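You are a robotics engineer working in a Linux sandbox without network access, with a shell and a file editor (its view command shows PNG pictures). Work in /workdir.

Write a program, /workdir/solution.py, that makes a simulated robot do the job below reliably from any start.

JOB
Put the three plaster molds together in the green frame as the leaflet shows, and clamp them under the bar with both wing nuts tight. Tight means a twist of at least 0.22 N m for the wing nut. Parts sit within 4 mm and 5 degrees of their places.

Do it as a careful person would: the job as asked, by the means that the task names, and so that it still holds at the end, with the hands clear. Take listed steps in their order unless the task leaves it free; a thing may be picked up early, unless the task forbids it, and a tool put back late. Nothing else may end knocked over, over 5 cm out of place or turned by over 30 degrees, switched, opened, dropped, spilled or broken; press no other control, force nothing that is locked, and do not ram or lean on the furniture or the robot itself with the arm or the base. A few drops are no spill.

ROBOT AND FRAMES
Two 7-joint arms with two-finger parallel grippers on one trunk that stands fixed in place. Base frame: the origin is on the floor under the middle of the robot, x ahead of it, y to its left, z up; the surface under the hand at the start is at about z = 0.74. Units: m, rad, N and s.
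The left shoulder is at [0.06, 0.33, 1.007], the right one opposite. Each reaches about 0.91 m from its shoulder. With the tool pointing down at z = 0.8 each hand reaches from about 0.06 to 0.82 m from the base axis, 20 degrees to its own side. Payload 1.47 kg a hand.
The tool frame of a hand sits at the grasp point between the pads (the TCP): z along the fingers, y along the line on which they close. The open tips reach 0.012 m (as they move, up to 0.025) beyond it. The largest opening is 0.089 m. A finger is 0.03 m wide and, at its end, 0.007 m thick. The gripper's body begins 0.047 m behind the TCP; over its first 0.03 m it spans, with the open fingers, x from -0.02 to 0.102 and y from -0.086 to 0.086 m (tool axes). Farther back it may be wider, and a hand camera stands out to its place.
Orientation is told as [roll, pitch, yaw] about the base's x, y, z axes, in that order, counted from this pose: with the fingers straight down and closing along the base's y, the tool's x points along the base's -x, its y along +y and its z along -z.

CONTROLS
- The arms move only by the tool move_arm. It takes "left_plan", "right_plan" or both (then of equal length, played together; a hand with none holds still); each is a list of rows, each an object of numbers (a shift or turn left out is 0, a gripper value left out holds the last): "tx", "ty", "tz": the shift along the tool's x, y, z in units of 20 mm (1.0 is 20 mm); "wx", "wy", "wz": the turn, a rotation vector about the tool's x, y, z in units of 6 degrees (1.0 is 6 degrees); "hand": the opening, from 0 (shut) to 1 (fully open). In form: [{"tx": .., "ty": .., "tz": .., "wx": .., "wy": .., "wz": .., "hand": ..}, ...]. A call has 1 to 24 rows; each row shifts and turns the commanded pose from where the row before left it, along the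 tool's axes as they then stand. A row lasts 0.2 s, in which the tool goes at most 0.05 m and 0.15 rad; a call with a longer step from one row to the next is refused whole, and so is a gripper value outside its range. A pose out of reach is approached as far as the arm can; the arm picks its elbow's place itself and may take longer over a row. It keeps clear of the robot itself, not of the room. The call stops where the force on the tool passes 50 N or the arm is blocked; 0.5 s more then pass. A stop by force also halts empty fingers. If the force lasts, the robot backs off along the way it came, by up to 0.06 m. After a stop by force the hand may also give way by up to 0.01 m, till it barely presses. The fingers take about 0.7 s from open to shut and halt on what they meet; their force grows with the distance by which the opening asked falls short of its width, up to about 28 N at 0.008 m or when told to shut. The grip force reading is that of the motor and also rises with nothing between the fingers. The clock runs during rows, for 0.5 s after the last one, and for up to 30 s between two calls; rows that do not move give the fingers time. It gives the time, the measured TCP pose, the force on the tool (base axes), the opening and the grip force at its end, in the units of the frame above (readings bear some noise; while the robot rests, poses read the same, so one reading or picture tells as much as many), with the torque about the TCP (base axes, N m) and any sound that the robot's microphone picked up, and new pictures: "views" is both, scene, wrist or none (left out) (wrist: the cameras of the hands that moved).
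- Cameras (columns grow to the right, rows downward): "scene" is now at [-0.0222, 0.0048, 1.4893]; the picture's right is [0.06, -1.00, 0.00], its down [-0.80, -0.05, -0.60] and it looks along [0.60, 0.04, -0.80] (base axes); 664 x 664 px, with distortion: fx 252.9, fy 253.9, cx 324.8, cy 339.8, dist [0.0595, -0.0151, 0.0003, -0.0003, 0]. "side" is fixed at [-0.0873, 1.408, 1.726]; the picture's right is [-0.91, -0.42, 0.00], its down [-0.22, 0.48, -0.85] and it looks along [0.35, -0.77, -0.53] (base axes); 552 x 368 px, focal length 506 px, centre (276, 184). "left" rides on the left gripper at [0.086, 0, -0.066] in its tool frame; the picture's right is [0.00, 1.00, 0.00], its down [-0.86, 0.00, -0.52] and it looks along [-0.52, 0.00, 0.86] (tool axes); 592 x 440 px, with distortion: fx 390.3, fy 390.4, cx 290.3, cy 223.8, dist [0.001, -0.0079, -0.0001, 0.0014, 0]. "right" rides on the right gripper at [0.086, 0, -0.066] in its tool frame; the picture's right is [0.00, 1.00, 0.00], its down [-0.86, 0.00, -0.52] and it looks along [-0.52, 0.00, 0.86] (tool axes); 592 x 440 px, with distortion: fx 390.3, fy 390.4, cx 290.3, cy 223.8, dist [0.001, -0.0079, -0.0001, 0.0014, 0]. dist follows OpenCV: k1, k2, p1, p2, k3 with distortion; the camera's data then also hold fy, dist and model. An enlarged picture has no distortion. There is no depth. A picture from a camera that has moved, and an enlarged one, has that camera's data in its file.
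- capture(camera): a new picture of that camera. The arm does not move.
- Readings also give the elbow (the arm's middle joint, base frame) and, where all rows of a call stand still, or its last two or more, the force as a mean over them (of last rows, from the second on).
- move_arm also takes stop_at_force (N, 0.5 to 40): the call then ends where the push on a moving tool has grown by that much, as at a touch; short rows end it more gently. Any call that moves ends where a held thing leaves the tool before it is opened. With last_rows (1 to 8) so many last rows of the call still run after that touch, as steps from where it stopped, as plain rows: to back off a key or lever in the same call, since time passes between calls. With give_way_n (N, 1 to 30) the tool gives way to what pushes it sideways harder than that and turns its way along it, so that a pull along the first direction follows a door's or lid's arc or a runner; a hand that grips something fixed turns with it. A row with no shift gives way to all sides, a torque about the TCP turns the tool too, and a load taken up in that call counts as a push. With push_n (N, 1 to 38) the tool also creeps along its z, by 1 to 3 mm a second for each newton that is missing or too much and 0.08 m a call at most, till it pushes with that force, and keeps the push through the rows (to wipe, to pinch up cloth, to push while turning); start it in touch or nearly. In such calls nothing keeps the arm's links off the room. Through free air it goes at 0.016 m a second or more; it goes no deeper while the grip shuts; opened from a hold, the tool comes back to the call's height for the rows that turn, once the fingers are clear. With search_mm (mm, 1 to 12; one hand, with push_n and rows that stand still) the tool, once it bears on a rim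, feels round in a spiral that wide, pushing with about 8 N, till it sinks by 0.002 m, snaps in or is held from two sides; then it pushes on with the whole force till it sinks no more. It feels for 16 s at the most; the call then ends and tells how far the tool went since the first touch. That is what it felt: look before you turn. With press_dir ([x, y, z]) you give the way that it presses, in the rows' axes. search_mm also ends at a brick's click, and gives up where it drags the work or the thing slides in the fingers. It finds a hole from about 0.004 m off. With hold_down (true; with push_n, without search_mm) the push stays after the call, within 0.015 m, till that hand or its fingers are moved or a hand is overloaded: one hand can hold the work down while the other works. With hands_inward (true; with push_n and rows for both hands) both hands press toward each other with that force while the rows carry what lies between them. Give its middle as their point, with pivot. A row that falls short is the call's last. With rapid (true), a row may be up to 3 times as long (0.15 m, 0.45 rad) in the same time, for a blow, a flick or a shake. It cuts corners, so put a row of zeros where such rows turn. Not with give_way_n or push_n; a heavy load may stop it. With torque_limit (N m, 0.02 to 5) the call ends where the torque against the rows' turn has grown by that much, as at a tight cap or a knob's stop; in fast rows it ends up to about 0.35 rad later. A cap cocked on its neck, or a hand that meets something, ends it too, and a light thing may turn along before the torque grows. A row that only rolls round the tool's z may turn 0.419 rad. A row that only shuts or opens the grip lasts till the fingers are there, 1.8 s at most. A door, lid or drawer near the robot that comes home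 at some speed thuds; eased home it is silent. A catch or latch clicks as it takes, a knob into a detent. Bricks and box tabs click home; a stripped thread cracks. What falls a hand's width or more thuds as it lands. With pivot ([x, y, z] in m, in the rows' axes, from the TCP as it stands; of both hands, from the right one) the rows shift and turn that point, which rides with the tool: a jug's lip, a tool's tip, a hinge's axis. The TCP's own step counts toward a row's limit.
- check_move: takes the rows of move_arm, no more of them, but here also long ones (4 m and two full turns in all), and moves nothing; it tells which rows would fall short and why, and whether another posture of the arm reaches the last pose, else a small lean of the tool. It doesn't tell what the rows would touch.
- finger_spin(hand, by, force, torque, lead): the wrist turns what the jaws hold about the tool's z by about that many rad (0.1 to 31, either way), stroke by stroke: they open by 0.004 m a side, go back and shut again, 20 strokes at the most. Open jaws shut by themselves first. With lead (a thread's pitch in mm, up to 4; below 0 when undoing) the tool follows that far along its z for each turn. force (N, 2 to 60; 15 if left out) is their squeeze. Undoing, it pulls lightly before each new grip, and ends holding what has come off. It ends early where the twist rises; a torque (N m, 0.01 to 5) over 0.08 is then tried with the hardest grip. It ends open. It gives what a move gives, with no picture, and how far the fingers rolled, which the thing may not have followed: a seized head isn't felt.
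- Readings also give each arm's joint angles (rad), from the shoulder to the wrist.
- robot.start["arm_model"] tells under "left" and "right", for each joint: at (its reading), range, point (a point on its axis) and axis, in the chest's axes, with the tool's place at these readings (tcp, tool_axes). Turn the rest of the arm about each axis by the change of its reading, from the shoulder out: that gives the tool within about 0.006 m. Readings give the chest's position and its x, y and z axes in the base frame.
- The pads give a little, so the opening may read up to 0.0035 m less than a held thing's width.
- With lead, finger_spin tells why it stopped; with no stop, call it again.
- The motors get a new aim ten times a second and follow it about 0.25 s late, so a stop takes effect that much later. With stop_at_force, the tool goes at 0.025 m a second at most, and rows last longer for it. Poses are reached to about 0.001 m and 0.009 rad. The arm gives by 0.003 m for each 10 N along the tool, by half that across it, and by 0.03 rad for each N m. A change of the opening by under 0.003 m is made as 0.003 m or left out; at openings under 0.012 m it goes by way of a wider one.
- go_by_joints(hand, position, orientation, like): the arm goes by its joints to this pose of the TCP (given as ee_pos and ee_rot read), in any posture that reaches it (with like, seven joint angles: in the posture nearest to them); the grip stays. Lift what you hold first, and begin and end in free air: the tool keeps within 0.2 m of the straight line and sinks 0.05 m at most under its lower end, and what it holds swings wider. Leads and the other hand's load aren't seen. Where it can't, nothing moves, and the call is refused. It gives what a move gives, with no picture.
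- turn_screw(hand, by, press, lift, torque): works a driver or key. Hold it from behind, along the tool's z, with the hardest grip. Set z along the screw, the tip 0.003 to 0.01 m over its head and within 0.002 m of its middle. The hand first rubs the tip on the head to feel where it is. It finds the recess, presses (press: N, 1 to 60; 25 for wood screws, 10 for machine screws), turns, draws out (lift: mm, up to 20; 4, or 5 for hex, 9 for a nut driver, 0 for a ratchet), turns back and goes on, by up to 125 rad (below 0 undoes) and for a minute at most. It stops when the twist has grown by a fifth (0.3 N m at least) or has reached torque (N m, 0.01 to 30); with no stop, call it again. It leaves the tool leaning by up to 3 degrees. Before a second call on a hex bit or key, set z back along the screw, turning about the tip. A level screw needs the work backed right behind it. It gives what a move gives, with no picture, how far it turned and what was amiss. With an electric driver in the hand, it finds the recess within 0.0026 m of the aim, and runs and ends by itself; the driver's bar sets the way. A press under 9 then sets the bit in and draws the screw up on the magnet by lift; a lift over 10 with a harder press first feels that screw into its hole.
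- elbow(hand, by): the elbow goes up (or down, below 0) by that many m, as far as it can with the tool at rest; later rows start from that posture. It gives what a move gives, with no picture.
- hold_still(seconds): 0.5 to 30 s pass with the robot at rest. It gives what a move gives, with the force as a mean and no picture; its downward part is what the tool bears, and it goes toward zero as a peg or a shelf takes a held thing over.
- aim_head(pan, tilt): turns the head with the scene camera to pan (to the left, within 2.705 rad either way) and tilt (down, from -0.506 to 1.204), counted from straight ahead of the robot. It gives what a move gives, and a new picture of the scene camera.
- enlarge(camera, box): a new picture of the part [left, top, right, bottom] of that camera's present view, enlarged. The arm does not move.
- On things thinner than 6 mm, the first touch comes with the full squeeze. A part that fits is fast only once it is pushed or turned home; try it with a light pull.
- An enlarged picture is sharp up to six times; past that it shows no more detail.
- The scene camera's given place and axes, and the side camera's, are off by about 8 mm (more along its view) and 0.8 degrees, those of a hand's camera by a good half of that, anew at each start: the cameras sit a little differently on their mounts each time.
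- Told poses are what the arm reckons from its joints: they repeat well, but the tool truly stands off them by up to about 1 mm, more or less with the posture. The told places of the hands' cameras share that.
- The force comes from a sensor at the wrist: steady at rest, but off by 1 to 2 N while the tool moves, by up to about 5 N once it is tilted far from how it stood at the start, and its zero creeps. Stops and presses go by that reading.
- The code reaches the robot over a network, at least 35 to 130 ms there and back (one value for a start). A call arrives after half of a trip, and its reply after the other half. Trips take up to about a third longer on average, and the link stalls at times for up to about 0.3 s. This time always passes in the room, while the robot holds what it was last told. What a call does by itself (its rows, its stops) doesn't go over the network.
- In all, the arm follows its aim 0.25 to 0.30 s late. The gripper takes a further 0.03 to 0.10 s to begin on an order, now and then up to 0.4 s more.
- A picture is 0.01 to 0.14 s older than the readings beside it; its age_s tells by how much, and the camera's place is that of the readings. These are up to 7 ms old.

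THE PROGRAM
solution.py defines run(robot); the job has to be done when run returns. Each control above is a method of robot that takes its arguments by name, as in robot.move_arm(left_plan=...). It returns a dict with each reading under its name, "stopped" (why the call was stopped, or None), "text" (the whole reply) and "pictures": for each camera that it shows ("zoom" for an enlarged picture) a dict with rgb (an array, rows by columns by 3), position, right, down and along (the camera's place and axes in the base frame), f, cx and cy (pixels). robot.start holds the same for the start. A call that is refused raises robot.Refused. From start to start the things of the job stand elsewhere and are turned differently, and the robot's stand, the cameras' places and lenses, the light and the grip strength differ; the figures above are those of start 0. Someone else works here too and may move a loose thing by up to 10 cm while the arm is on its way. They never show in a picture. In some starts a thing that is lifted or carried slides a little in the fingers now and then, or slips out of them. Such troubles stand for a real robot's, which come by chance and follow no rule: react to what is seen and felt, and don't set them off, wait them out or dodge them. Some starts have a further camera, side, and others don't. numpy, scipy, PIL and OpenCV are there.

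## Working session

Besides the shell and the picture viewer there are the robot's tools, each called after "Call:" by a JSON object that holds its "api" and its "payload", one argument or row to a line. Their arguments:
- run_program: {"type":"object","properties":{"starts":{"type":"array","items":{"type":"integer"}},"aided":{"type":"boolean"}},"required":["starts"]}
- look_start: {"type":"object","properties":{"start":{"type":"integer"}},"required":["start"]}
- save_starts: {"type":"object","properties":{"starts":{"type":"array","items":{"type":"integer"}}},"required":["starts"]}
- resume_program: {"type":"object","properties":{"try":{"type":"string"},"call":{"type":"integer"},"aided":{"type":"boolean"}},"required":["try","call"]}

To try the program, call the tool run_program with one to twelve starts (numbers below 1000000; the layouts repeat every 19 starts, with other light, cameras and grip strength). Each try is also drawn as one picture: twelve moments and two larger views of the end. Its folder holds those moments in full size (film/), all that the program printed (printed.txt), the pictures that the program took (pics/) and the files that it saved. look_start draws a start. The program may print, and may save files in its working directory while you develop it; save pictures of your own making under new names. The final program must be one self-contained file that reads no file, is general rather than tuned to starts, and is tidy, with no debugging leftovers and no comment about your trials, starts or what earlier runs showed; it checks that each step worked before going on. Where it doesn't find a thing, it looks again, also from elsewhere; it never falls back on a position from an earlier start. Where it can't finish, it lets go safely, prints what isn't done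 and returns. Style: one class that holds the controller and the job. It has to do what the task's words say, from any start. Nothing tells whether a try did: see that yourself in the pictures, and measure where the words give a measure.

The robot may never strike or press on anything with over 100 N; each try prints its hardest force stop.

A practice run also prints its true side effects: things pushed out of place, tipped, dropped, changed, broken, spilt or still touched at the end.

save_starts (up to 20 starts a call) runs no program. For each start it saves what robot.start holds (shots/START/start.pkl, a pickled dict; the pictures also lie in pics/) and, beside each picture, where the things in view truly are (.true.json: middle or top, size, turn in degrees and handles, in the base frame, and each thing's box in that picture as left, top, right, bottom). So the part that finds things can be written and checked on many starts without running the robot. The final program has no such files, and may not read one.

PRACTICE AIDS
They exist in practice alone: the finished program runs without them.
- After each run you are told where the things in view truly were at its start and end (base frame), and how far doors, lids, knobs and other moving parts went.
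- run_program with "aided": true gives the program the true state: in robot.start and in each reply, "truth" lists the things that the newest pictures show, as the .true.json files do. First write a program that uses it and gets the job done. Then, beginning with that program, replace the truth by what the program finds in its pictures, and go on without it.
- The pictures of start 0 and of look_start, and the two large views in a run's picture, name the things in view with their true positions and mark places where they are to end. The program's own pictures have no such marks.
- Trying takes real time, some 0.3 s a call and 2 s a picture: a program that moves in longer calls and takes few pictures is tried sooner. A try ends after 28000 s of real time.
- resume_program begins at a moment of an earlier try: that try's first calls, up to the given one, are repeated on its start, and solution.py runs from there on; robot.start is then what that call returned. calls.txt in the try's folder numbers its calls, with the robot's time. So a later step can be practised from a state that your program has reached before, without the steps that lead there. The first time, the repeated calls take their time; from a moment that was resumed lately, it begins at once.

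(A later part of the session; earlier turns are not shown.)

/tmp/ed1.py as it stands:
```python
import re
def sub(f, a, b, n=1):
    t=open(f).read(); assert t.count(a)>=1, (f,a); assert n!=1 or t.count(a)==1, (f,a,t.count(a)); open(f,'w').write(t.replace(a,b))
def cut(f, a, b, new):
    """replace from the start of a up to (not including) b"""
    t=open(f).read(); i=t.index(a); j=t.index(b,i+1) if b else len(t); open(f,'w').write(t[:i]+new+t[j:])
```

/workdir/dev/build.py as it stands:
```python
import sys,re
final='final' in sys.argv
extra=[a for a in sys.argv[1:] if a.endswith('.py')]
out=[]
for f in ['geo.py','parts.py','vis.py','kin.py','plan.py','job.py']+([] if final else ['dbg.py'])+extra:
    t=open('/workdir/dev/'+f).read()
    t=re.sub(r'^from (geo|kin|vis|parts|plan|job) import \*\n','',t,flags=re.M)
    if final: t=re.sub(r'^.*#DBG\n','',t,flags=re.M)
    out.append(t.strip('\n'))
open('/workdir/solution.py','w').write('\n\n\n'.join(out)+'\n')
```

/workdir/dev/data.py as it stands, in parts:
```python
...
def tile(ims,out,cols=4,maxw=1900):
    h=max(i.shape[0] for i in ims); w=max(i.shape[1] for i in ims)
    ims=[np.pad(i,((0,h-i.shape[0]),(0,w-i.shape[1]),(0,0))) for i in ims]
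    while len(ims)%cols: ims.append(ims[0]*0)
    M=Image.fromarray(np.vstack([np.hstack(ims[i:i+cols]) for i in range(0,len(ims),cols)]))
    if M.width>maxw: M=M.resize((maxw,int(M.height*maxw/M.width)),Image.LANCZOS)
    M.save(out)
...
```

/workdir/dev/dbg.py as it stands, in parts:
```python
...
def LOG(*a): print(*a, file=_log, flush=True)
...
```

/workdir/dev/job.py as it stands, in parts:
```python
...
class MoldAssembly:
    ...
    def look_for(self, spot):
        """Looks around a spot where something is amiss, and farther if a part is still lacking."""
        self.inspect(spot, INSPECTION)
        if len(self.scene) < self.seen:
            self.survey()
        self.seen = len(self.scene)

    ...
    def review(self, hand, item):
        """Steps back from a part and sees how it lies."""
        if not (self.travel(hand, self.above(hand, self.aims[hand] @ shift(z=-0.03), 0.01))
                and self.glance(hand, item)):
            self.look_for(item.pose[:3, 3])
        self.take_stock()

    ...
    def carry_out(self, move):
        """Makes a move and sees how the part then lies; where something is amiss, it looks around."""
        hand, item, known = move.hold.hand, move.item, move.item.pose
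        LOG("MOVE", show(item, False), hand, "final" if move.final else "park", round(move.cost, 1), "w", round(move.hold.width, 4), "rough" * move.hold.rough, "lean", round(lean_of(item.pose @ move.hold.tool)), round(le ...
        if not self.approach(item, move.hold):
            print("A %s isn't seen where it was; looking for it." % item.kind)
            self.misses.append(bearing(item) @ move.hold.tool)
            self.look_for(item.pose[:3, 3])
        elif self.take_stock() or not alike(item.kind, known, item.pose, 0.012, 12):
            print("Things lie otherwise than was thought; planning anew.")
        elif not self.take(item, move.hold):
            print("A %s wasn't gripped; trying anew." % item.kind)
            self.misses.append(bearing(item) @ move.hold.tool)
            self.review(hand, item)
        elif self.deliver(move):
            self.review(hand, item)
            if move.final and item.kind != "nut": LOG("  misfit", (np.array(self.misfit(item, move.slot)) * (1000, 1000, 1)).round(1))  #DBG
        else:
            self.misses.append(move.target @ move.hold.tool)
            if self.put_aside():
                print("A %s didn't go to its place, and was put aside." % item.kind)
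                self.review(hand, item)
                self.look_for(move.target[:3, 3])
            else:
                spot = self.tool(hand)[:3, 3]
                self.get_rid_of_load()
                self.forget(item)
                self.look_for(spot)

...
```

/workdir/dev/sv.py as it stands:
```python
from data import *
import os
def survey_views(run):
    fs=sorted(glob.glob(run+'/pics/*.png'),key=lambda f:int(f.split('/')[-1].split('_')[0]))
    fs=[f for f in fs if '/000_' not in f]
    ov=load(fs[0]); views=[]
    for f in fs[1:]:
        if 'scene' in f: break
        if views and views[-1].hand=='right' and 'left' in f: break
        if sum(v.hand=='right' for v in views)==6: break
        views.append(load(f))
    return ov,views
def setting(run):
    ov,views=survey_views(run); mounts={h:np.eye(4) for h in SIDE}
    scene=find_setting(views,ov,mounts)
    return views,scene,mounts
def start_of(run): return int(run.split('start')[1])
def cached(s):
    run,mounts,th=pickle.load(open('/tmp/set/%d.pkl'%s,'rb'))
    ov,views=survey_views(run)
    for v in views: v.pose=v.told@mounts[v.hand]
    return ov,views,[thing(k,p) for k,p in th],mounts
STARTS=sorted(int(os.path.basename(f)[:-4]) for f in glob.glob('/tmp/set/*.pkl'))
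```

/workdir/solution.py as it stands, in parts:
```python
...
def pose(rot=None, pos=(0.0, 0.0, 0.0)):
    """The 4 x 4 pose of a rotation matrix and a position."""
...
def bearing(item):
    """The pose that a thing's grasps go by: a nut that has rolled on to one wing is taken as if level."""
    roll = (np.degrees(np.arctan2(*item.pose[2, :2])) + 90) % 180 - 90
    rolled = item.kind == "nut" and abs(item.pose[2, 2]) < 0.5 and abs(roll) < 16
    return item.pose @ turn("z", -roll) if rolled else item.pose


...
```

```bash
uptime; ps aux --sort=-%cpu | head -5; cat /workdir/dev/py; sleep 500; cat /tmp/o0.txt /tmp/o1.txt
```

```text
 22:22:59 up 17:23,  0 users,  load average: 2.00, 1.94, 2.15
USER       PID %CPU %MEM    VSZ   RSS TTY      STAT START   TIME COMMAND
root     10725  0.7  0.0      0     0 ?        I    18:50   1:35 [kdamond.0]
#!/bin/bash
export OMP_NUM_THREADS=1 OPENBLAS_NUM_THREADS=1 PYTHONPATH=/workdir/dev:$PYTHONPATH
exec python "$@"
 38 lack [] bad [] doubt [] med 0.68 frame [-0.5  0.1] board [-0.  5.] 171s
 45 lack [] bad [] doubt [('half', 0.52)] med 0.65 frame [-1.2  0.3] board [-1.  1.] 212s
 49 lack ['half', 'nut'] bad [] doubt [('half', 0.51), ('half', 0.49)] med 0.73 frame [-0.2 -0.4] board [ 0. -3.] 277s
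 53 lack [] bad [] doubt [] med 0.69 frame [0.5 0.6] board [1. 1.] 208s
 57 lack ['nut'] bad [] doubt [] med 0.75 frame [0.7 0.5] board [1. 1.] 158s
 61 lack [] bad [] doubt [('half', 0.51)] med 0.76 frame [-0.3  0.6] board [0. 1.] 143s
 39 lack ['nut'] bad [] doubt [] med 0.73 frame [-1.3  1.2] board [-1.  0.] 167s
 46 lack [] bad [] doubt [] med 0.77 frame [-0.6  1.2] board [-0.  2.] 105s
 50 lack [] bad [] doubt [('half', 0.48)] med 0.70 frame [-0.  -0.1] board [0. 0.] 199s
 54 lack [] bad [] doubt [] med 0.73 frame [-0.3  0.7] board [0. 1.] 139s
 58 lack [] bad [] doubt [] med 0.75 frame [-0.7 -0.2] board [-0. -4.] 71s
 62 lack [] bad [] doubt [] med 0.73 frame [0.7 1.3] board [1. 2.] 110s
 66 lack [] bad [] doubt [('nut', 0.42)] med 0.68 frame [-1.3 -0.1] board [-1.  0.] 179s
 70 lack [] bad [] doubt [('half', 0.53)] med 0.71 frame [-1.4  0.3] board [-1.  0.] 167s
```

```bash
cd /workdir/dev; cmp ../solution.py final_backup_3.py && echo same; diff /tmp/old/vis.py vis.py | wc -l; ps aux --sort=-%cpu | head -4 | cut -c1-200; cat /tmp/o0.txt /tmp/o1.txt
```

```text
same
21
USER       PID %CPU %MEM    VSZ   RSS TTY      STAT START   TIME COMMAND
root     10725  0.7  0.0      0     0 ?        I    18:50   1:47 [kdamond.0]
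root         1  0.5  0.3  68204 15224 ?        S<Ll 04:59   5:37 /process_api --firecracker-init --addr 0.0.0.0:2024 --max-ws-buffer-size 32768 --block-local-connections --log-vsock-port 5002 --contro
 38 lack [] bad [] doubt [] med 0.68 frame [-0.5  0.1] board [-0.  5.] 171s
 45 lack [] bad [] doubt [('half', 0.52)] med 0.65 frame [-1.2  0.3] board [-1.  1.] 212s
 49 lack ['half', 'nut'] bad [] doubt [('half', 0.51), ('half', 0.49)] med 0.73 frame [-0.2 -0.4] board [ 0. -3.] 277s
 53 lack [] bad [] doubt [] med 0.69 frame [0.5 0.6] board [1. 1.] 208s
 57 lack ['nut'] bad [] doubt [] med 0.75 frame [0.7 0.5] board [1. 1.] 158s
 61 lack [] bad [] doubt [('half', 0.51)] med 0.76 frame [-0.3  0.6] board [0. 1.] 143s
 65 lack [] bad [] doubt [('nut', 0.48)] med 0.72 frame [-1.9  0.8] board [-1.  3.] 153s
 69 lack [] bad [] doubt [('half', 0.51)] med 0.67 frame [ 0.3 -0.3] board [1. 0.] 165s
 73 lack [] bad [] doubt [] med 0.76 frame [-1.  1.] board [-1.  1.] 137s
 77 lack [] bad [] doubt [] med 0.73 frame [0.2 0.7] board [1. 2.] 127s
100 lack [] bad [] doubt [] med 0.70 frame [-0.3  1.2] board [0. 2.] 178s
104 lack [] bad [] doubt [('half', 0.49), ('nut', 0.47)] med 0.68 frame [-0.5 -0. ] board [-0.  0.] 197s
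108 lack [] bad [] doubt [] med 0.74 frame [-0.2  0.3] board [ 0. -0.] 150s
128 lack [] bad [] doubt [] med 0.77 frame [0.2 1.9] board [1. 3.] 98s
 39 lack ['nut'] bad [] doubt [] med 0.73 frame [-1.3  1.2] board [-1.  0.] 167s
 46 lack [] bad [] doubt [] med 0.77 frame [-0.6  1.2] board [-0.  2.] 105s
 50 lack [] bad [] doubt [('half', 0.48)] med 0.70 frame [-0.  -0.1] board [0. 0.] 199s
 54 lack [] bad [] doubt [] med 0.73 frame [-0.3  0.7] board [0. 1.] 139s
 58 lack [] bad [] doubt [] med 0.75 frame [-0.7 -0.2] board [-0. -4.] 71s
 62 lack [] bad [] doubt [] med 0.73 frame [0.7 1.3] board [1. 2.] 110s
 66 lack [] bad [] doubt [('nut', 0.42)] med 0.68 frame [-1.3 -0.1] board [-1.  0.] 179s
 70 lack [] bad [] doubt [('half', 0.53)] med 0.71 frame [-1.4  0.3] board [-1.  0.] 167s
 74 lack [] bad ['half@[ 280. -442.  777.]'] doubt [('half', 0.49)] med 0.72 frame [-0.8 -0.7] board [-1. -1.] 155s
 78 lack [] bad [] doubt [('nut', 0.39)] med 0.76 frame [-0.8  0.3] board [-0.  1.] 137s
101 lack [] bad [] doubt [('nut', 0.51)] med 0.69 frame [0.4 1.5] board [1. 2.] 183s
105 lack ['nut'] bad [] doubt [('half', 0.5), ('half', 0.51), ('half', 0.52)] med 0.71 frame [ 0.5 -0.4] board [1. 0.] 249s
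109 lack [] bad [] doubt [('half', 0.52)] med 0.66 frame [-0.5  1.1] board [-0.  2.] 197s
```

```bash
cd /workdir/dev; cat > /tmp/e.py <<'E'
exec(open('/tmp/ed1.py').read())
sub('job.py','''            self.misses.append(bearing(item) @ move.hold.tool)
            self.review(hand, item)
''','''            self.misses.append(bearing(item) @ move.hold.tool)
            self.review(hand, item)
            if len(self.misses) % 3 == 0:
                self.look_for(item.pose[:3, 3])
''')
E
python /tmp/e.py; diff /tmp/old/job.py job.py; grep -n "self.misses" job.py; python build.py final; awk 'length>120' ../solution.py; python /tmp/unused.py; grep -c "LOG\|DBG" ../solution.py; python -c "import ast;ast.parse(open('/workdir/solution.py').read())"; diff final_backup_3.py ../solution.py
```

```text
603a604,605
>             if len(self.misses) % 3 == 0:
>                 self.look_for(item.pose[:3, 3])
29:        self.busy, self.load, self.misses, self.seen = None, None, [], 0
44:        return make_site(but(self.scene, *left_out) + self.clutter, self.misses)
586:        self.misses = []
596:            self.misses.append(bearing(item) @ move.hold.tool)
602:            self.misses.append(bearing(item) @ move.hold.tool)
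604:            if len(self.misses) % 3 == 0:
610:            self.misses.append(move.target @ move.hold.tool)
unused ['__init__']
undefined {'trouble'}
0
338c338,339
<     """Maps (0 to 255) of the things' colours, judged against the wood of board and table."""
---
>     """Maps (0 to 255) of the things' colours, judged against the wood of board and table. In glare,
>     where red is saturated, pink looks pale."""
347c348
<     maps = {"green": (red < -0.27) & (yellow > -0.35), "pink": cool * pink,
---
>     maps = {"green": (red < -0.27) & (yellow > -0.35), "pink": cool * pink, "glare": cool * (image[..., 0] > 246),
506c507,508
<             colours.append(sample(view.tints[tint], inward[None])[0] / 255 if tint else np.ones(1))
---
>             shares = [sample(view.tints[name], inward[None])[0] / 255 for name in (tint, "glare") if name]
>             colours.append(np.max(shares, axis=0))
574,575c576,578
< # Kinds of one colour and size, with their middle's height, their patch's radius and its least strength.
< GROUPS = {("collar",): (0.013, 0.013, 0.35), ("foot", "half"): (0.023, 0.013, 0.35), ("nut",): (0.008, 0.008, 0.15)}
---
> # Kinds that may show as a patch of the first one's colour, with its height, its radius and its least strength.
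> GROUPS = {("collar",): (0.013, 0.013, 0.35), ("foot", "half", "collar"): (0.023, 0.013, 0.35),
>           ("nut",): (0.008, 0.008, 0.15)}
2042a2046,2047
>             if len(self.misses) % 3 == 0:
>                 self.look_for(item.pose[:3, 3])
```

Call:
{"api": "run_program", "payload": {
  "starts": [128,136,137,138,139,140,141,142]
}}

```text
start 128: the program ran to its end; ended at 1371 s after 667 calls; force stops 0; side effects: none; picture: runs/045_start128/film.png
truly, at the start (base frame, m): mold foot middle [0.687, 0.377, 0.759], turned 155.0 degrees; mold half middle [0.624, 0.266, 0.785], turned 113.0 degrees; mold half middle [0.641, -0.166, 0.785], turned 86.0 degrees; mold collar middle [0.581, -0.272, 0.764], turned -180.0 degrees; mold foot middle [0.5, 0.385, 0.763], turned -90.0 degrees; mold half middle [0.499, 0.29, 0.785], turned -90.0 degrees; mold half middle [0.501, -0.19, 0.785], turned 90.0 degrees; mold collar middle [0.5, -0.285, 0.764], turned -90.0 degrees; mold foot middle [0.376, 0.432, 0.763], turned -91.0 degrees; mold half middle [0.386, 0.29, 0.785], turned 109.0 degrees; mold half middle [0.353, 0.078, 0.785], turned 20.0 degrees; mold collar middle [0.435, -0.372, 0.758], turned 73.0 degrees; clamp bar middle [0.44, 0.05, 0.761], turned -90.0 degrees; wing nut middle [0.342, 0.193, 0.759], turned 116.0 degrees; wing nut middle [0.439, -0.172, 0.759], turned -137.0 degrees; mold board middle [0.5, 0.05, 0.746], turned -90.0 degrees
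truly, at the end (base frame, m): mold foot middle [0.56, -0.037, 0.773], turned 90.0 degrees; mold half middle [0.541, 0.051, 0.812], turned 90.0 degrees; mold half middle [0.541, -0.036, 0.812], turned 90.0 degrees; mold collar middle [0.561, 0.051, 0.852], turned 90.0 degrees; mold foot middle [0.56, 0.051, 0.773], turned -90.0 degrees; mold half middle [0.581, 0.138, 0.812], turned -91.0 degrees; mold half middle [0.58, -0.036, 0.812], turned -90.0 degrees; mold collar middle [0.561, -0.036, 0.852], turned -90.0 degrees; mold foot middle [0.561, 0.139, 0.773], turned -90.0 degrees; mold half middle [0.541, 0.138, 0.812], turned 89.0 degrees; mold half middle [0.581, 0.051, 0.812], turned -90.0 degrees; mold collar middle [0.561, 0.139, 0.852], turned -91.0 degrees; clamp bar middle [0.561, 0.051, 0.873], turned -90.0 degrees; wing nut middle [0.561, 0.201, 0.894], turned -137.0 degrees; wing nut middle [0.559, -0.099, 0.894], turned -136.0 degrees
A half slipped out of the fingers.
The molds are together and clamped.

start 136: the program ran to its end; ended at 1422 s after 694 calls; force stops 0; side effects: none; picture: runs/045_start136/film.png
truly, at the start (base frame, m): mold foot middle [0.571, 0.326, 0.762], turned -110.0 degrees; mold half middle [0.472, 0.249, 0.785], turned 170.0 degrees; mold half middle [0.61, -0.312, 0.766], turned -105.0 degrees; mold collar middle [0.398, -0.433, 0.758], turned 129.0 degrees; mold foot middle [0.409, 0.326, 0.763], turned 77.0 degrees; mold half middle [0.399, 0.24, 0.785], turned -90.0 degrees; mold half middle [0.423, -0.214, 0.785], turned 170.0 degrees; mold collar middle [0.548, -0.359, 0.764], turned -55.0 degrees; mold foot middle [0.276, 0.369, 0.763], turned -67.0 degrees; mold half middle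 [0.313, 0.239, 0.785], turned -10.0 degrees; mold half middle [0.279, -0.233, 0.785], turned 82.0 degrees; mold collar middle [0.3, -0.428, 0.758], turned -178.0 degrees; clamp bar middle [0.34, 0.0, 0.761], turned -90.0 degrees; wing nut middle [0.265, -0.017, 0.759], turned 152.0 degrees; wing nut middle [0.252, 0.041, 0.759], turned 135.0 degrees; mold frame middle [0.46, 0.0, 0.821], turned -90.0 degrees
truly, at the end (base frame, m): mold foot middle [0.461, 0.088, 0.773], turned -90.0 degrees; mold half middle [0.481, -0.088, 0.812], turned -90.0 degrees; mold half middle [0.442, -0.088, 0.812], turned 91.0 degrees; mold collar middle [0.462, 0.001, 0.852], turned -90.0 degrees; mold foot middle [0.461, 0.001, 0.773], turned 90.0 degrees; mold half middle [0.481, 0.088, 0.812], turned -89.0 degrees; mold half middle [0.481, 0.002, 0.812], turned -90.0 degrees; mold collar middle [0.462, -0.088, 0.852], turned -89.0 degrees; mold foot middle [0.461, -0.088, 0.773], turned -90.0 degrees; mold half middle [0.441, 0.088, 0.812], turned 90.0 degrees; mold half middle [0.442, 0.001, 0.812], turned 90.0 degrees; mold collar middle [0.461, 0.088, 0.852], turned 90.0 degrees; clamp bar middle [0.461, 0.001, 0.873], turned -90.0 degrees; wing nut middle [0.46, 0.15, 0.894], turned 30.0 degrees; wing nut middle [0.461, -0.15, 0.894], turned -107.0 degrees
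A half wasn't gripped; trying anew.
A half wasn't gripped; trying anew.
A collar slipped out of the fingers.
The molds are together and clamped.

start 137: the program ran to its end; ended at 1594 s after 763 calls; force stops 0; side effects: none; picture: runs/045_start137/film.png
truly, at the start (base frame, m): mold foot middle [0.589, 0.312, 0.759], turned 66.0 degrees; mold half middle [0.482, 0.232, 0.785], turned 11.0 degrees; mold half middle [0.501, -0.24, 0.785], turned 90.0 degrees; mold collar middle [0.538, -0.427, 0.758], turned 4.0 degrees; mold foot middle [0.4, 0.335, 0.763], turned -90.0 degrees; mold half middle [0.399, 0.245, 0.785], turned -10.0 degrees; mold half middle [0.401, -0.24, 0.785], turned 90.0 degrees; mold collar middle [0.404, -0.42, 0.752], turned -87.0 degrees; mold foot middle [0.274, 0.388, 0.763], turned 73.0 degrees; mold half middle [0.293, 0.3, 0.785], turned 37.0 degrees; mold half middle [0.313, -0.226, 0.785], turned -45.0 degrees; mold collar middle [0.28, -0.411, 0.76], turned -39.0 degrees; clamp bar middle [0.34, 0.0, 0.761], turned -90.0 degrees; wing nut middle [0.262, 0.16, 0.759], turned -150.0 degrees; wing nut middle [0.261, -0.069, 0.759], turned -173.0 degrees; mold frame middle [0.46, 0.0, 0.821], turned -90.0 degrees
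truly, at the end (base frame, m): mold foot middle [0.46, 0.0, 0.773], turned -90.0 degrees; mold half middle [0.479, 0.088, 0.812], turned -90.0 degrees; mold half middle [0.441, -0.087, 0.812], turned 90.0 degrees; mold collar middle [0.461, -0.087, 0.852], turned 90.0 degrees; mold foot middle [0.459, 0.089, 0.773], turned -90.0 degrees; mold half middle [0.48, 0.0, 0.812], turned -90.0 degrees; mold half middle [0.44, 0.001, 0.812], turned 90.0 degrees; mold collar middle [0.46, 0.088, 0.852], turned 90.0 degrees; mold foot middle [0.46, -0.088, 0.773], turned 90.0 degrees; mold half middle [0.44, 0.088, 0.812], turned 90.0 degrees; mold half middle [0.48, -0.088, 0.812], turned -90.0 degrees; mold collar middle [0.461, 0.001, 0.852], turned 90.0 degrees; clamp bar middle [0.459, 0.0, 0.873], turned -90.0 degrees; wing nut middle [0.46, -0.149, 0.894], turned -104.0 degrees; wing nut middle [0.458, 0.151, 0.894], turned 32.0 degrees
A foot wasn't gripped; trying anew.
A foot slipped out of the fingers.
A foot slipped out of the fingers.
A collar slipped out of the fingers.
Things lie otherwise than was thought; planning anew.
The molds are together and clamped.

start 138: the program ran to its end; ended at 1395 s after 669 calls; force stops 0; side effects: none; picture: runs/045_start138/film.png
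truly, at the start (base frame, m): mold foot middle [0.7, 0.406, 0.758], turned -63.0 degrees; mold half middle [0.599, 0.29, 0.785], turned -90.0 degrees; mold half middle [0.601, -0.19, 0.785], turned 90.0 degrees; mold collar middle [0.603, -0.312, 0.764], turned 27.0 degrees; mold foot middle [0.532, 0.374, 0.763], turned 100.0 degrees; mold half middle [0.499, 0.29, 0.785], turned -90.0 degrees; mold half middle [0.537, -0.165, 0.785], turned 88.0 degrees; mold collar middle [0.427, -0.375, 0.759], turned -19.0 degrees; mold foot middle [0.37, 0.446, 0.762], turned 115.0 degrees; mold half middle [0.414, 0.309, 0.785], turned -5.0 degrees; mold half middle [0.346, -0.198, 0.785], turned -80.0 degrees; mold collar middle [0.385, -0.285, 0.764], turned -90.0 degrees; clamp bar middle [0.44, 0.05, 0.761], turned -90.0 degrees; wing nut middle [0.368, -0.055, 0.759], turned 68.0 degrees; wing nut middle [0.351, 0.04, 0.759], turned 94.0 degrees; mold frame middle [0.56, 0.05, 0.821], turned -90.0 degrees
truly, at the end (base frame, m): mold foot middle [0.561, -0.038, 0.773], turned -90.0 degrees; mold half middle [0.581, 0.137, 0.812], turned -90.0 degrees; mold half middle [0.542, -0.038, 0.812], turned 90.0 degrees; mold collar middle [0.561, -0.038, 0.852], turned -90.0 degrees; mold foot middle [0.561, 0.05, 0.773], turned 90.0 degrees; mold half middle [0.581, 0.049, 0.812], turned -90.0 degrees; mold half middle [0.541, 0.049, 0.812], turned 90.0 degrees; mold collar middle [0.562, 0.137, 0.852], turned 89.0 degrees; mold foot middle [0.561, 0.138, 0.773], turned 90.0 degrees; mold half middle [0.478, 0.251, 0.785], turned -9.0 degrees; mold half middle [0.581, -0.038, 0.812], turned -90.0 degrees; mold collar middle [0.562, 0.05, 0.852], turned -90.0 degrees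; clamp bar middle [0.561, 0.049, 0.873], turned -90.0 degrees; wing nut middle [0.56, 0.2, 0.894], turned -146.0 degrees; wing nut middle [0.56, -0.1, 0.894], turned -96.0 degrees
A half isn't seen where it was; looking for it.
The molds are together and clamped.

start 139: the program ran to its end; ended at 1487 s after 732 calls; force stops 0; side effects: none; picture: runs/045_start139/film.png
truly, at the start (base frame, m): mold foot middle [0.625, 0.395, 0.761], turned 57.0 degrees; mold half middle [0.601, 0.265, 0.785], turned 148.0 degrees; mold half middle [0.662, -0.218, 0.773], turned 137.0 degrees; mold collar middle [0.581, -0.32, 0.764], turned -33.0 degrees; mold foot middle [0.45, 0.385, 0.763], turned -90.0 degrees; mold half middle [0.449, 0.29, 0.785], turned -90.0 degrees; mold half middle [0.468, -0.16, 0.785], turned 96.0 degrees; mold collar middle [0.45, -0.285, 0.764], turned -90.0 degrees; mold foot middle [0.303, 0.429, 0.763], turned 169.0 degrees; mold half middle [0.303, 0.329, 0.785], turned 81.0 degrees; mold half middle [0.337, -0.193, 0.785], turned -107.0 degrees; mold collar middle [0.401, -0.381, 0.758], turned 175.0 degrees; clamp bar middle [0.39, 0.05, 0.761], turned -90.0 degrees; wing nut middle [0.338, 0.262, 0.759], turned 40.0 degrees; wing nut middle [0.32, -0.344, 0.753], turned -163.0 degrees; mold frame middle [0.51, 0.05, 0.821], turned -90.0 degrees
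truly, at the end (base frame, m): mold foot middle [0.51, 0.139, 0.773], turned -90.0 degrees; mold half middle [0.53, 0.138, 0.812], turned -91.0 degrees; mold half middle [0.49, -0.036, 0.812], turned 90.0 degrees; mold collar middle [0.51, 0.051, 0.852], turned -90.0 degrees; mold foot middle [0.51, 0.051, 0.773], turned -90.0 degrees; mold half middle [0.49, 0.052, 0.812], turned 90.0 degrees; mold half middle [0.53, 0.051, 0.812], turned -90.0 degrees; mold collar middle [0.509, -0.037, 0.852], turned -90.0 degrees; mold foot middle [0.509, -0.037, 0.773], turned -90.0 degrees; mold half middle [0.49, 0.138, 0.812], turned 89.0 degrees; mold half middle [0.53, -0.037, 0.812], turned -90.0 degrees; mold collar middle [0.511, 0.138, 0.852], turned 89.0 degrees; clamp bar middle [0.508, 0.052, 0.873], turned -90.0 degrees; wing nut middle [0.51, 0.201, 0.894], turned -136.0 degrees; wing nut middle [0.508, -0.099, 0.894], turned 31.0 degrees
A foot slipped out of the fingers.
A collar slipped out of the fingers.
Things lie otherwise than was thought; planning anew.
The molds are together and clamped.

start 140: the program ran to its end; ended at 1524 s after 717 calls; force stops 0; side effects: none; picture: runs/045_start140/film.png
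truly, at the start (base frame, m): mold foot middle [0.595, 0.277, 0.763], turned 22.0 degrees; mold half middle [0.549, 0.19, 0.785], turned -90.0 degrees; mold half middle [0.605, -0.283, 0.785], turned 16.0 degrees; mold collar middle [0.601, -0.426, 0.762], turned 166.0 degrees; mold foot middle [0.45, 0.285, 0.763], turned -90.0 degrees; mold half middle [0.449, 0.19, 0.785], turned -90.0 degrees; mold half middle [0.476, -0.296, 0.785], turned 52.0 degrees; mold collar middle [0.49, -0.457, 0.759], turned -88.0 degrees; mold foot middle [0.352, 0.35, 0.761], turned 173.0 degrees; mold half middle [0.311, 0.236, 0.785], turned -132.0 degrees; mold half middle [0.345, -0.269, 0.785], turned 12.0 degrees; mold collar middle [0.335, -0.385, 0.764], turned -90.0 degrees; clamp bar middle [0.39, -0.05, 0.761], turned -90.0 degrees; wing nut middle [0.327, -0.096, 0.759], turned 4.0 degrees; wing nut middle [0.335, -0.171, 0.759], turned 116.0 degrees; mold frame middle [0.51, -0.05, 0.821], turned -90.0 degrees
truly, at the end (base frame, m): mold foot middle [0.508, -0.051, 0.773], turned -90.0 degrees; mold half middle [0.529, 0.037, 0.812], turned -91.0 degrees; mold half middle [0.529, -0.051, 0.812], turned -90.0 degrees; mold collar middle [0.508, -0.137, 0.852], turned 89.0 degrees; mold foot middle [0.509, 0.037, 0.773], turned -90.0 degrees; mold half middle [0.49, 0.037, 0.812], turned 89.0 degrees; mold half middle [0.527, -0.138, 0.812], turned -91.0 degrees; mold collar middle [0.51, 0.037, 0.852], turned -91.0 degrees; mold foot middle [0.507, -0.138, 0.773], turned -91.0 degrees; mold half middle [0.489, -0.05, 0.812], turned 90.0 degrees; mold half middle [0.488, -0.138, 0.812], turned 90.0 degrees; mold collar middle [0.508, -0.05, 0.852], turned 90.0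 degrees; clamp bar middle [0.507, -0.051, 0.873], turned -90.0 degrees; wing nut middle [0.506, -0.2, 0.894], turned 13.0 degrees; wing nut middle [0.509, 0.1, 0.894], turned 38.0 degrees
A collar slipped out of the fingers.
Things lie otherwise than was thought; planning anew.
Things lie otherwise than was thought; planning anew.
The molds are together and clamped.

start 141: the program ran to its end; ended at 1391 s after 684 calls; force stops 0; side effects: none; picture: runs/045_start141/film.png
truly, at the start (base frame, m): mold foot middle [0.682, 0.434, 0.758], turned -179.0 degrees; mold half middle [0.647, 0.315, 0.785], turned -146.0 degrees; mold half middle [0.625, -0.127, 0.785], turned -79.0 degrees; mold collar middle [0.614, -0.312, 0.759], turned -91.0 degrees; mold foot middle [0.5, 0.435, 0.763], turned -90.0 degrees; mold half middle [0.517, 0.321, 0.785], turned -148.0 degrees; mold half middle [0.342, -0.098, 0.785], turned -92.0 degrees; mold collar middle [0.516, -0.299, 0.761], turned 91.0 degrees; mold foot middle [0.366, 0.5, 0.761], turned 165.0 degrees; mold half middle [0.384, 0.393, 0.785], turned 93.0 degrees; mold half middle [0.411, -0.122, 0.785], turned -129.0 degrees; mold collar middle [0.385, -0.235, 0.764], turned -90.0 degrees; clamp bar middle [0.44, 0.1, 0.761], turned -90.0 degrees; wing nut middle [0.334, 0.098, 0.757], turned -172.0 degrees; wing nut middle [0.351, 0.263, 0.759], turned 120.0 degrees; mold board middle [0.5, 0.1, 0.746], turned -90.0 degrees
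truly, at the end (base frame, m): mold foot middle [0.562, 0.012, 0.773], turned 90.0 degrees; mold half middle [0.582, 0.188, 0.812], turned -90.0 degrees; mold half middle [0.582, 0.011, 0.812], turned -90.0 degrees; mold collar middle [0.563, 0.1, 0.852], turned 90.0 degrees; mold foot middle [0.562, 0.1, 0.773], turned -90.0 degrees; mold half middle [0.543, 0.1, 0.812], turned 90.0 degrees; mold half middle [0.543, 0.011, 0.812], turned 90.0 degrees; mold collar middle [0.562, 0.187, 0.852], turned -90.0 degrees; mold foot middle [0.562, 0.188, 0.773], turned 90.0 degrees; mold half middle [0.543, 0.187, 0.812], turned 90.0 degrees; mold half middle [0.582, 0.1, 0.812], turned -90.0 degrees; mold collar middle [0.563, 0.012, 0.852], turned -90.0 degrees; clamp bar middle [0.562, 0.1, 0.873], turned -90.0 degrees; wing nut middle [0.562, 0.25, 0.894], turned -143.0 degrees; wing nut middle [0.561, -0.05, 0.894], turned -94.0 degrees
The molds are together and clamped.

start 142: the program ran to its end; ended at 1701 s after 764 calls; force stops 0; side effects: none; picture: runs/045_start142/film.png
truly, at the start (base frame, m): mold foot middle [0.622, 0.39, 0.762], turned 139.0 degrees; mold half middle [0.583, 0.276, 0.785], turned -111.0 degrees; mold half middle [0.551, -0.19, 0.785], turned 90.0 degrees; mold collar middle [0.598, -0.367, 0.759], turned -178.0 degrees; mold foot middle [0.45, 0.385, 0.763], turned -90.0 degrees; mold half middle [0.421, 0.264, 0.785], turned -88.0 degrees; mold half middle [0.316, -0.108, 0.785], turned -41.0 degrees; mold collar middle [0.505, -0.381, 0.752], turned -77.0 degrees; mold foot middle [0.338, 0.434, 0.763], turned -83.0 degrees; mold half middle [0.349, 0.29, 0.785], turned -90.0 degrees; mold half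 middle [0.351, -0.19, 0.785], turned 90.0 degrees; mold collar middle [0.387, -0.255, 0.764], turned 89.0 degrees; clamp bar middle [0.39, 0.05, 0.761], turned -90.0 degrees; wing nut middle [0.319, 0.201, 0.759], turned -17.0 degrees; wing nut middle [0.279, 0.065, 0.751], turned 129.0 degrees; mold frame middle [0.51, 0.05, 0.821], turned -90.0 degrees
truly, at the end (base frame, m): mold foot middle [0.509, 0.138, 0.773], turned 90.0 degrees; mold half middle [0.529, 0.138, 0.812], turned -90.0 degrees; mold half middle [0.491, 0.05, 0.812], turned 90.0 degrees; mold collar middle [0.511, -0.038, 0.852], turned 90.0 degrees; mold foot middle [0.51, 0.05, 0.773], turned -90.0 degrees; mold half middle [0.53, 0.05, 0.812], turned -90.0 degrees; mold half middle [0.531, -0.038, 0.812], turned -90.0 degrees; mold collar middle [0.509, 0.138, 0.852], turned -90.0 degrees; mold foot middle [0.51, -0.038, 0.773], turned -90.0 degrees; mold half middle [0.489, 0.138, 0.812], turned 90.0 degrees; mold half middle [0.491, -0.038, 0.812], turned 90.0 degrees; mold collar middle [0.511, 0.051, 0.852], turned 90.0 degrees; clamp bar middle [0.509, 0.05, 0.873], turned -90.0 degrees; wing nut middle [0.51, -0.1, 0.894], turned -106.0 degrees; wing nut middle [0.509, 0.2, 0.894], turned -137.0 degrees
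A collar didn't go to its place, and was put aside.
A nut wasn't gripped; trying anew.
A nut wasn't gripped; trying anew.
The molds are together and clamped.
```

View /workdir/runs/045_start138/film.png

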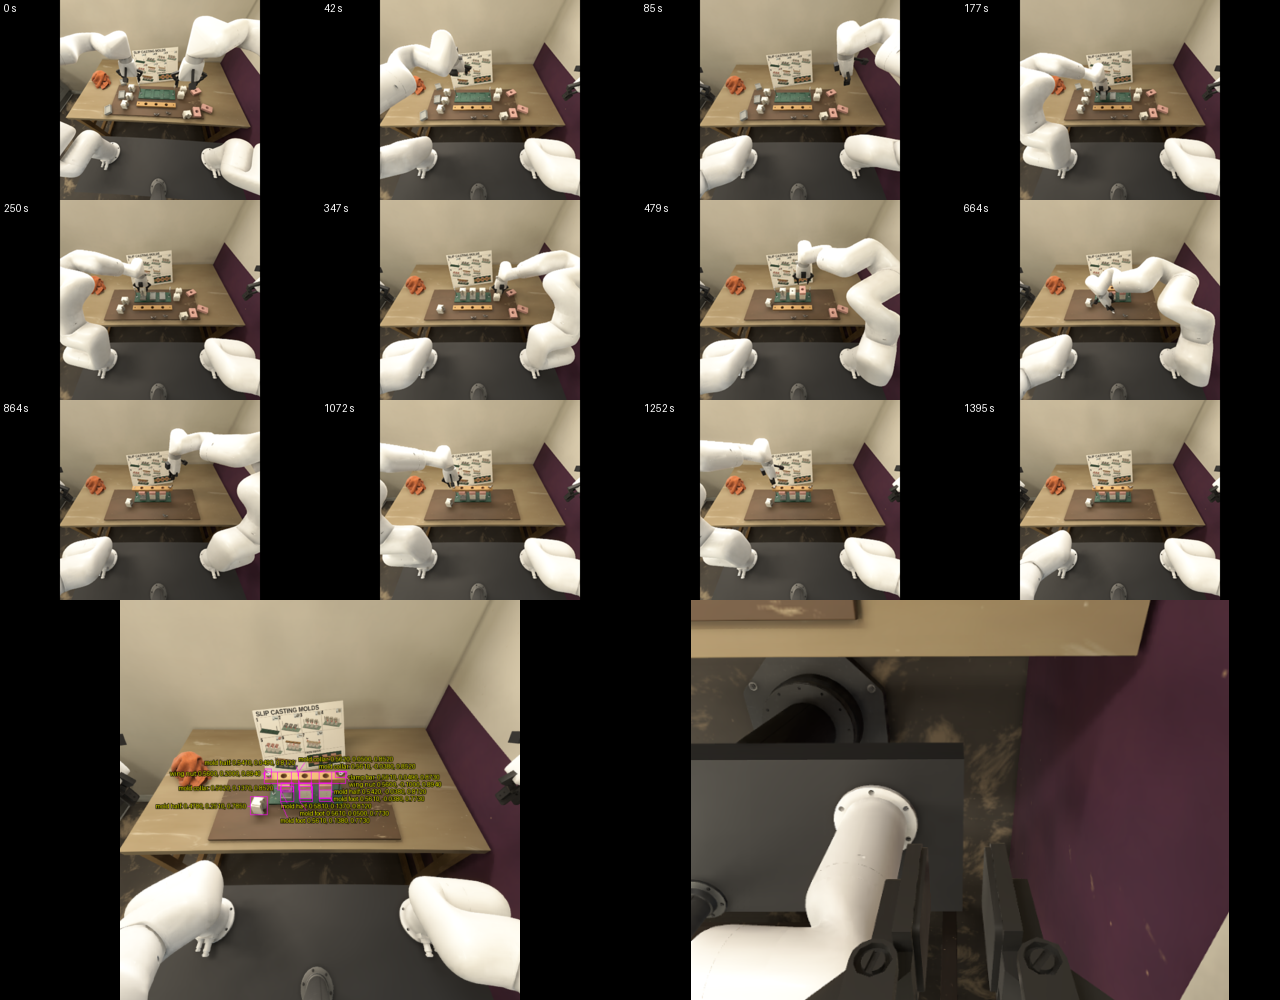

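```bash
cd /workdir/runs/045_start138; ls; ls pics/*.png | sed 's/pics\///;s/.png//' | tr '\n' ' '; echo; head -5 calls.txt | cut -c1-200; cat /workdir/dev/build.py; cat /workdir/dev/mkwarm.py
```

```text
calls.txt
film
film.png
pics
printed.txt
solution.py
000_left 000_right 000_scene 000_side 011_scene 016_left 019_left 021_left 024_left 026_left 029_left 036_right 039_right 041_right 044_right 046_right 049_right 056_left 064_left 071_left 076_left 083_left 086_left 092_left 096_left 103_left 110_left 114_left 121_left 130_left 133_left 140_left 150_left 154_left 160_left 168_left 175_right 182_right 184_right 191_right 196_left 200_left 202_left 204_left 210_left 216_left 218_left 225_left 230_right 237_right 243_right 247_right 253_right 260_right 263_right 271_right 279_right 287_left 293_left 299_left 304_left 306_left 308_left 315_right 322_right 328_right 335_left 344_left 346_left 351_left 359_right 367_right 424_right 432_left 441_left 446_left 453_right 460_right 465_right 468_right 477_right 482_right 488_left 496_left 551_left 555_left 590_right 618_left 661_right 687_left 706_right 
1 1.4 s move_arm
2 6.8 s move_arm
3 8.8 s move_arm
4 10.2 s elbow
5 11.2 s move_arm
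import sys,re
final='final' in sys.argv
extra=[a for a in sys.argv[1:] if a.endswith('.py')]
out=[]
for f in ['geo.py','parts.py','vis.py','kin.py','plan.py','job.py']+([] if final else ['dbg.py'])+extra:
    t=open('/workdir/dev/'+f).read()
    t=re.sub(r'^from (geo|kin|vis|parts|plan|job) import \*\n','',t,flags=re.M)
    if final: t=re.sub(r'^.*#DBG\n','',t,flags=re.M)
    out.append(t.strip('\n'))
open('/workdir/solution.py','w').write('\n\n\n'.join(out)+'\n')
"""mkwarm.py RUN gNNN hand: writes warm_test.py, which restores the program's beliefs at that glance."""
import sys,pickle
run,g,hand=sys.argv[1:4]
mounts=eval([l for l in open(run+'/log.txt') if l.startswith('STATE')][0][6:])[0]
th=[(k,p.round(6).tolist()) for k,p in pickle.load(open(f'{run}/{g}.pkl','rb'))[3]]
open('warm_test.py','w').write(f'''
def run(robot):
    m = MoldAssembly(robot)
    m.mounts = {{h: np.array(x) for h, x in {mounts!r}.items()}}
    m.scene = [thing(k, np.array(p)) for k, p in {th!r}]
    m.frame, m.board = m.scene[:2]; m.anchor = m.frame.pose
    m.busy, m.seen = {hand!r}, len(m.scene)
    m.take_stock()
    try:
        m.assemble()
        m.tighten()
    except Exception:
        import traceback; LOG(traceback.format_exc()); print("failed")
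    m.park()
    STATE(m)
''')
```

```bash
cd /workdir/dev; cat > /tmp/d1.py <<'E'
from sv import *
run='/workdir/runs/045_start138/pics/'
ims=[np.array(Image.open(run+n+'.png').convert('RGB')) for n in '168_left 191_right 196_left 200_left 202_left 204_left 210_left 216_left 218_left 225_left 328_right 335_left'.split()]
tile(ims,'/tmp/m2.png',4)
E
./py /tmp/d1.py; sed -n 1,21p job.py; sed -n 453,586p job.py
```

```text
from geo import *
from parts import *
from vis import *
from kin import *
from plan import *
# ---------------------------------------------------------------- the job

FULL_OPENING, PITCH = 0.0888, 1.25 * MM
HOME = 1.8 * MM  # a part that stops higher than this over its place rests on a rim
CAMERA = shift(0.086, 0, -0.066) @ turn("y", -31.1) @ turn("z", 90)
SURVEY = ((-0.03, 0.0, 0.45, 45, 55), (-0.03, 0.33, 0.42, 90, 80), (0.03, 0.33, 0.42, 180, 90),
          (-0.06, 0.08, 0.44, 180, 88), (-0.05, 0.05, 0.38, 270, 60), (-0.12, 0.30, 0.42, 270, 78))
RETRIES = np.array([(0, 0), (0, 0), (1.5, 0), (-1.5, 0), (0, 1.2), (0, -1.2), (3, 0), (-3, 0)]) * MM
INSPECTION = ((0, 0, 0.32, 70, 62), (0, 0, 0.33, 180, 88), (0, 0, 0.32, 280, 65))
SECOND_LOOK = ((0, 0, 0.23, 60, 59), (0, 0, 0.24, 180, 75), (0, 0, 0.23, 300, 59))
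CLOSE_UP = ((0, 0, 0.16, 60, 59), (0, 0, 0.16, 180, 59), (0, 0, 0.16, 300, 59))


class MoldAssembly:
    """Finds the parts, sets them in the frame in the leaflet's order, and tightens the nuts."""

    def let_go(self):
        """Opens the fingers as far as there is room, and withdraws."""
        hand, item = self.load.hand, self.load.item
        width = round(self.opening(hand), 3)
        roomy = depth_in(self.site(item).easy, carried(self.tool(hand), hand_skin(width))) < 0
        item.pose, self.load = self.tool(hand) @ self.load.seat, None
        self.grip(hand, width + (0.016 if roomy else 0.008))
        self.withdraw(hand, 0.05)

    def check_load(self):
        """Sees how the part sits in the fingers; gives whether it is still there."""
        load = self.load
        if not self.is_holding(load.hand, load.width) or not self.glance(load.hand, load.item):
            return False
        load.seat = inverse(self.tool(load.hand)) @ load.item.pose
        return True

    def present_hold(self):
        return Record(hand=self.load.hand, tool=inverse(self.load.seat), width=self.load.width, cost=0.0)

    def set_down(self, move):
        """Lowers the load on to the board and lets it go; gives whether it came to that. If the part
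        doesn't sit in the fingers as planned, the move is planned anew."""
        load, hand = self.load, self.load.hand
        for fresh in (False, True):
            tool = move.target @ move.hold.tool
            if not (self.travel(hand, self.above(hand, shift(z=0.025) @ tool, 0.012))
                    and self.is_holding(hand, load.width)):
                return False
            self.check_load()
            as_planned = alike(load.item.kind, load.seat, inverse(move.hold.tool), 0.005, 7)
            better = not (as_planned or fresh) and move.by(self.present_hold())
            if not better:
                break
            move = better
            LOG("  anew", round(move.cost, 1), move.target[:3, 3].round(3), round(lean_of(move.target @ move.hold.tool)))  #DBG
        self.feel(hand, shift(z=BOARD - 0.006 - lowest(load.item.body, tool @ load.seat)) @ tool, 3.0, 0.018)
        LOG("  down at", (1000 * (self.tool(hand) @ self.load.seat - move.target)[:3, 3]).round(1))  #DBG
        self.let_go()
        load.item.pose = move.rest if as_planned else load.item.pose
        return True

    def put_aside(self):
        """Sets the load down on a free spot; gives whether it came to that."""
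        load, site = self.load, self.site(self.load.item)
        if not self.is_holding(load.hand, load.width):
            return False
        load.item.pose = self.tool(load.hand) @ load.seat
        move = move_aside(site, self.chains, free_spots(site, load.item), load.item, [self.present_hold()])
        LOG("  aside", move and move.target[:3, 3].round(3))  #DBG
        return move is not None and self.set_down(move)

    def tool_for(self, move, aside=0.0, up=0.0):
        """The tool pose that has the load in its slot, or so far aside and up from there."""
        return self.goal_in(move.item.kind, move.slot) @ shift(0, aside, up) @ move.spin @ inverse(self.load.seat)

    def line_up(self, move, aside, lead):
        """Brings the load over its slot, by what the camera sees of both; gives whether it is there."""
        hand, load, below = self.load.hand, self.load, but(self.frame.riders, self.load.item)
        for _ in range(4):
            if not (self.check_load() and all(self.sits_in(item, item.slot) for item in below)):
                return False
            if load.item.kind == "nut":
                if not alike("nut", load.seat, inverse(move.hold.tool), 0.008, 7):
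                    return False
                load.seat = hung_straight(load.seat, move.hold.tool)
            level = self.tool_for(move, aside, lead)
            if depth_in(self.site(load.item).top, carried(self.tool_for(move), hand_skin(load.width))) > MM:
                return False
            gaps = np.abs(offset_of(self.tool(hand), level))
            if (gaps < (0.005, 0.005, 0.012, 0.03, 0.03, 0.03)).all():
                return True
            raised = shift(z=max(0.0, self.aims[hand][2, 3] - level[2, 3])) @ level
            self.drive(hand, glide(self.aims[hand], raised) + glide(raised, level), stop_at_force=6.0)
        return False

    def lower(self, hand, seated, lead, forces):
        """Lowers the load from over a pose until it rests; gives how far over that pose it does."""
        self.poise(hand, shift(z=lead - 0.003) @ seated)
        LOG("  poised", (offset_of(self.tool(hand), shift(z=lead - 0.003) @ seated) * np.repeat([1000, 57.3], 3)).round(1))  #DBG
        for force in forces:
            self.feel(hand, shift(z=-0.005) @ seated, force, 0.013)
            LOG("  height", (offset_of(self.tool(hand), seated) * np.repeat([1000, 57.3], 3)).round(1))  #DBG
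            if self.tool(hand)[2, 3] - seated[2, 3] < HOME:
                break
        return self.tool(hand)[2, 3] - seated[2, 3]

    def insert(self, move):
        """Seats the load in its slot, and leaves the fingers on it; gives whether it went home. A mold's
        first half goes in clear of the recess's rim and then slides to it; the second comes from outside."""
        hand, kind = self.load.hand, move.item.kind
        if kind == "nut":
            joints = postures(self.chains[hand], (move.target @ inverse(self.load.seat))[None])[0][0]
            move.spin = move.spin @ turn("z", np.degrees(self.chains[hand].sense * joints[6]) + 90)
        paired = any(item.kind == "half" and item.slot[0, 3] == move.slot[0, 3] for item in self.frame.riders)
        aside, entry = (0.0, 0.0) if kind != "half" else (0.004, 0.4 * MM) if paired else (-1.5 * MM, -1.5 * MM)
        lead = 0.036 if kind == "bar" else 0.012
        if not self.travel(hand, self.above(hand, self.tool_for(move, aside, lead), 0.01)):
            return False
        for x, y in RETRIES:
            if not self.line_up(move, aside, lead):
                return False
            across, zero = unit(self.aims[hand][:3, 1] * (1, 1, 0)), self.reply[hand + "_contact_force"][2]
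            seated = shift(*x * np.cross(across, UP) + y * across) @ self.tool_for(move, entry)
            height = self.lower(hand, seated, lead, (4.0,) if kind == "nut" else (6.0, 10.0))
            if kind == "nut" and not -1.5 * MM < height < 2.2 * MM:
                self.load.seat = shift(z=height - 0.5 * MM) @ self.load.seat
            elif self.start_thread(hand, zero) if kind == "nut" else height < HOME:
                if entry < 0:
                    raised = shift(z=0.5 * MM) @ self.aims[hand]
                    way = (self.tool_for(move, 0.3 * MM) - self.tool_for(move, entry))[:3, 3]
                    self.drive(hand, [raised] + glide(raised, shift(*way) @ raised, step=MM), stop_at_force=4.0)
                return True
            clear = 0.06 if kind == "bar" else max(lead, height + 0.005)
            self.drive(hand, glide(self.aims[hand], shift(z=clear) @ seated, step=0.005))
        return False

    def deliver(self, move):
        """Takes the load to its slot or to its spot on the board, and leaves it; gives whether it got there."""
        hand, item = self.load.hand, move.item
        if move.sliding:
            self.feel(hand, shift(z=MM) @ move.target @ inverse(self.load.seat), slow=0.0)
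            self.let_go()
            return True
        if not self.drive(hand, glide(self.aims[hand], shift(z=0.015) @ self.aims[hand], step=0.005)):
            return False
        if not move.final:
            return self.set_down(move)
        if not self.insert(move):
            return False
        if item.kind == "nut":
            item.slot, item.hold, item.level = move.slot, move.hold, BOARD + move.slot[2, 3] - PITCH / 2
            self.run_down(hand, move.hold)
        self.misses = []
```

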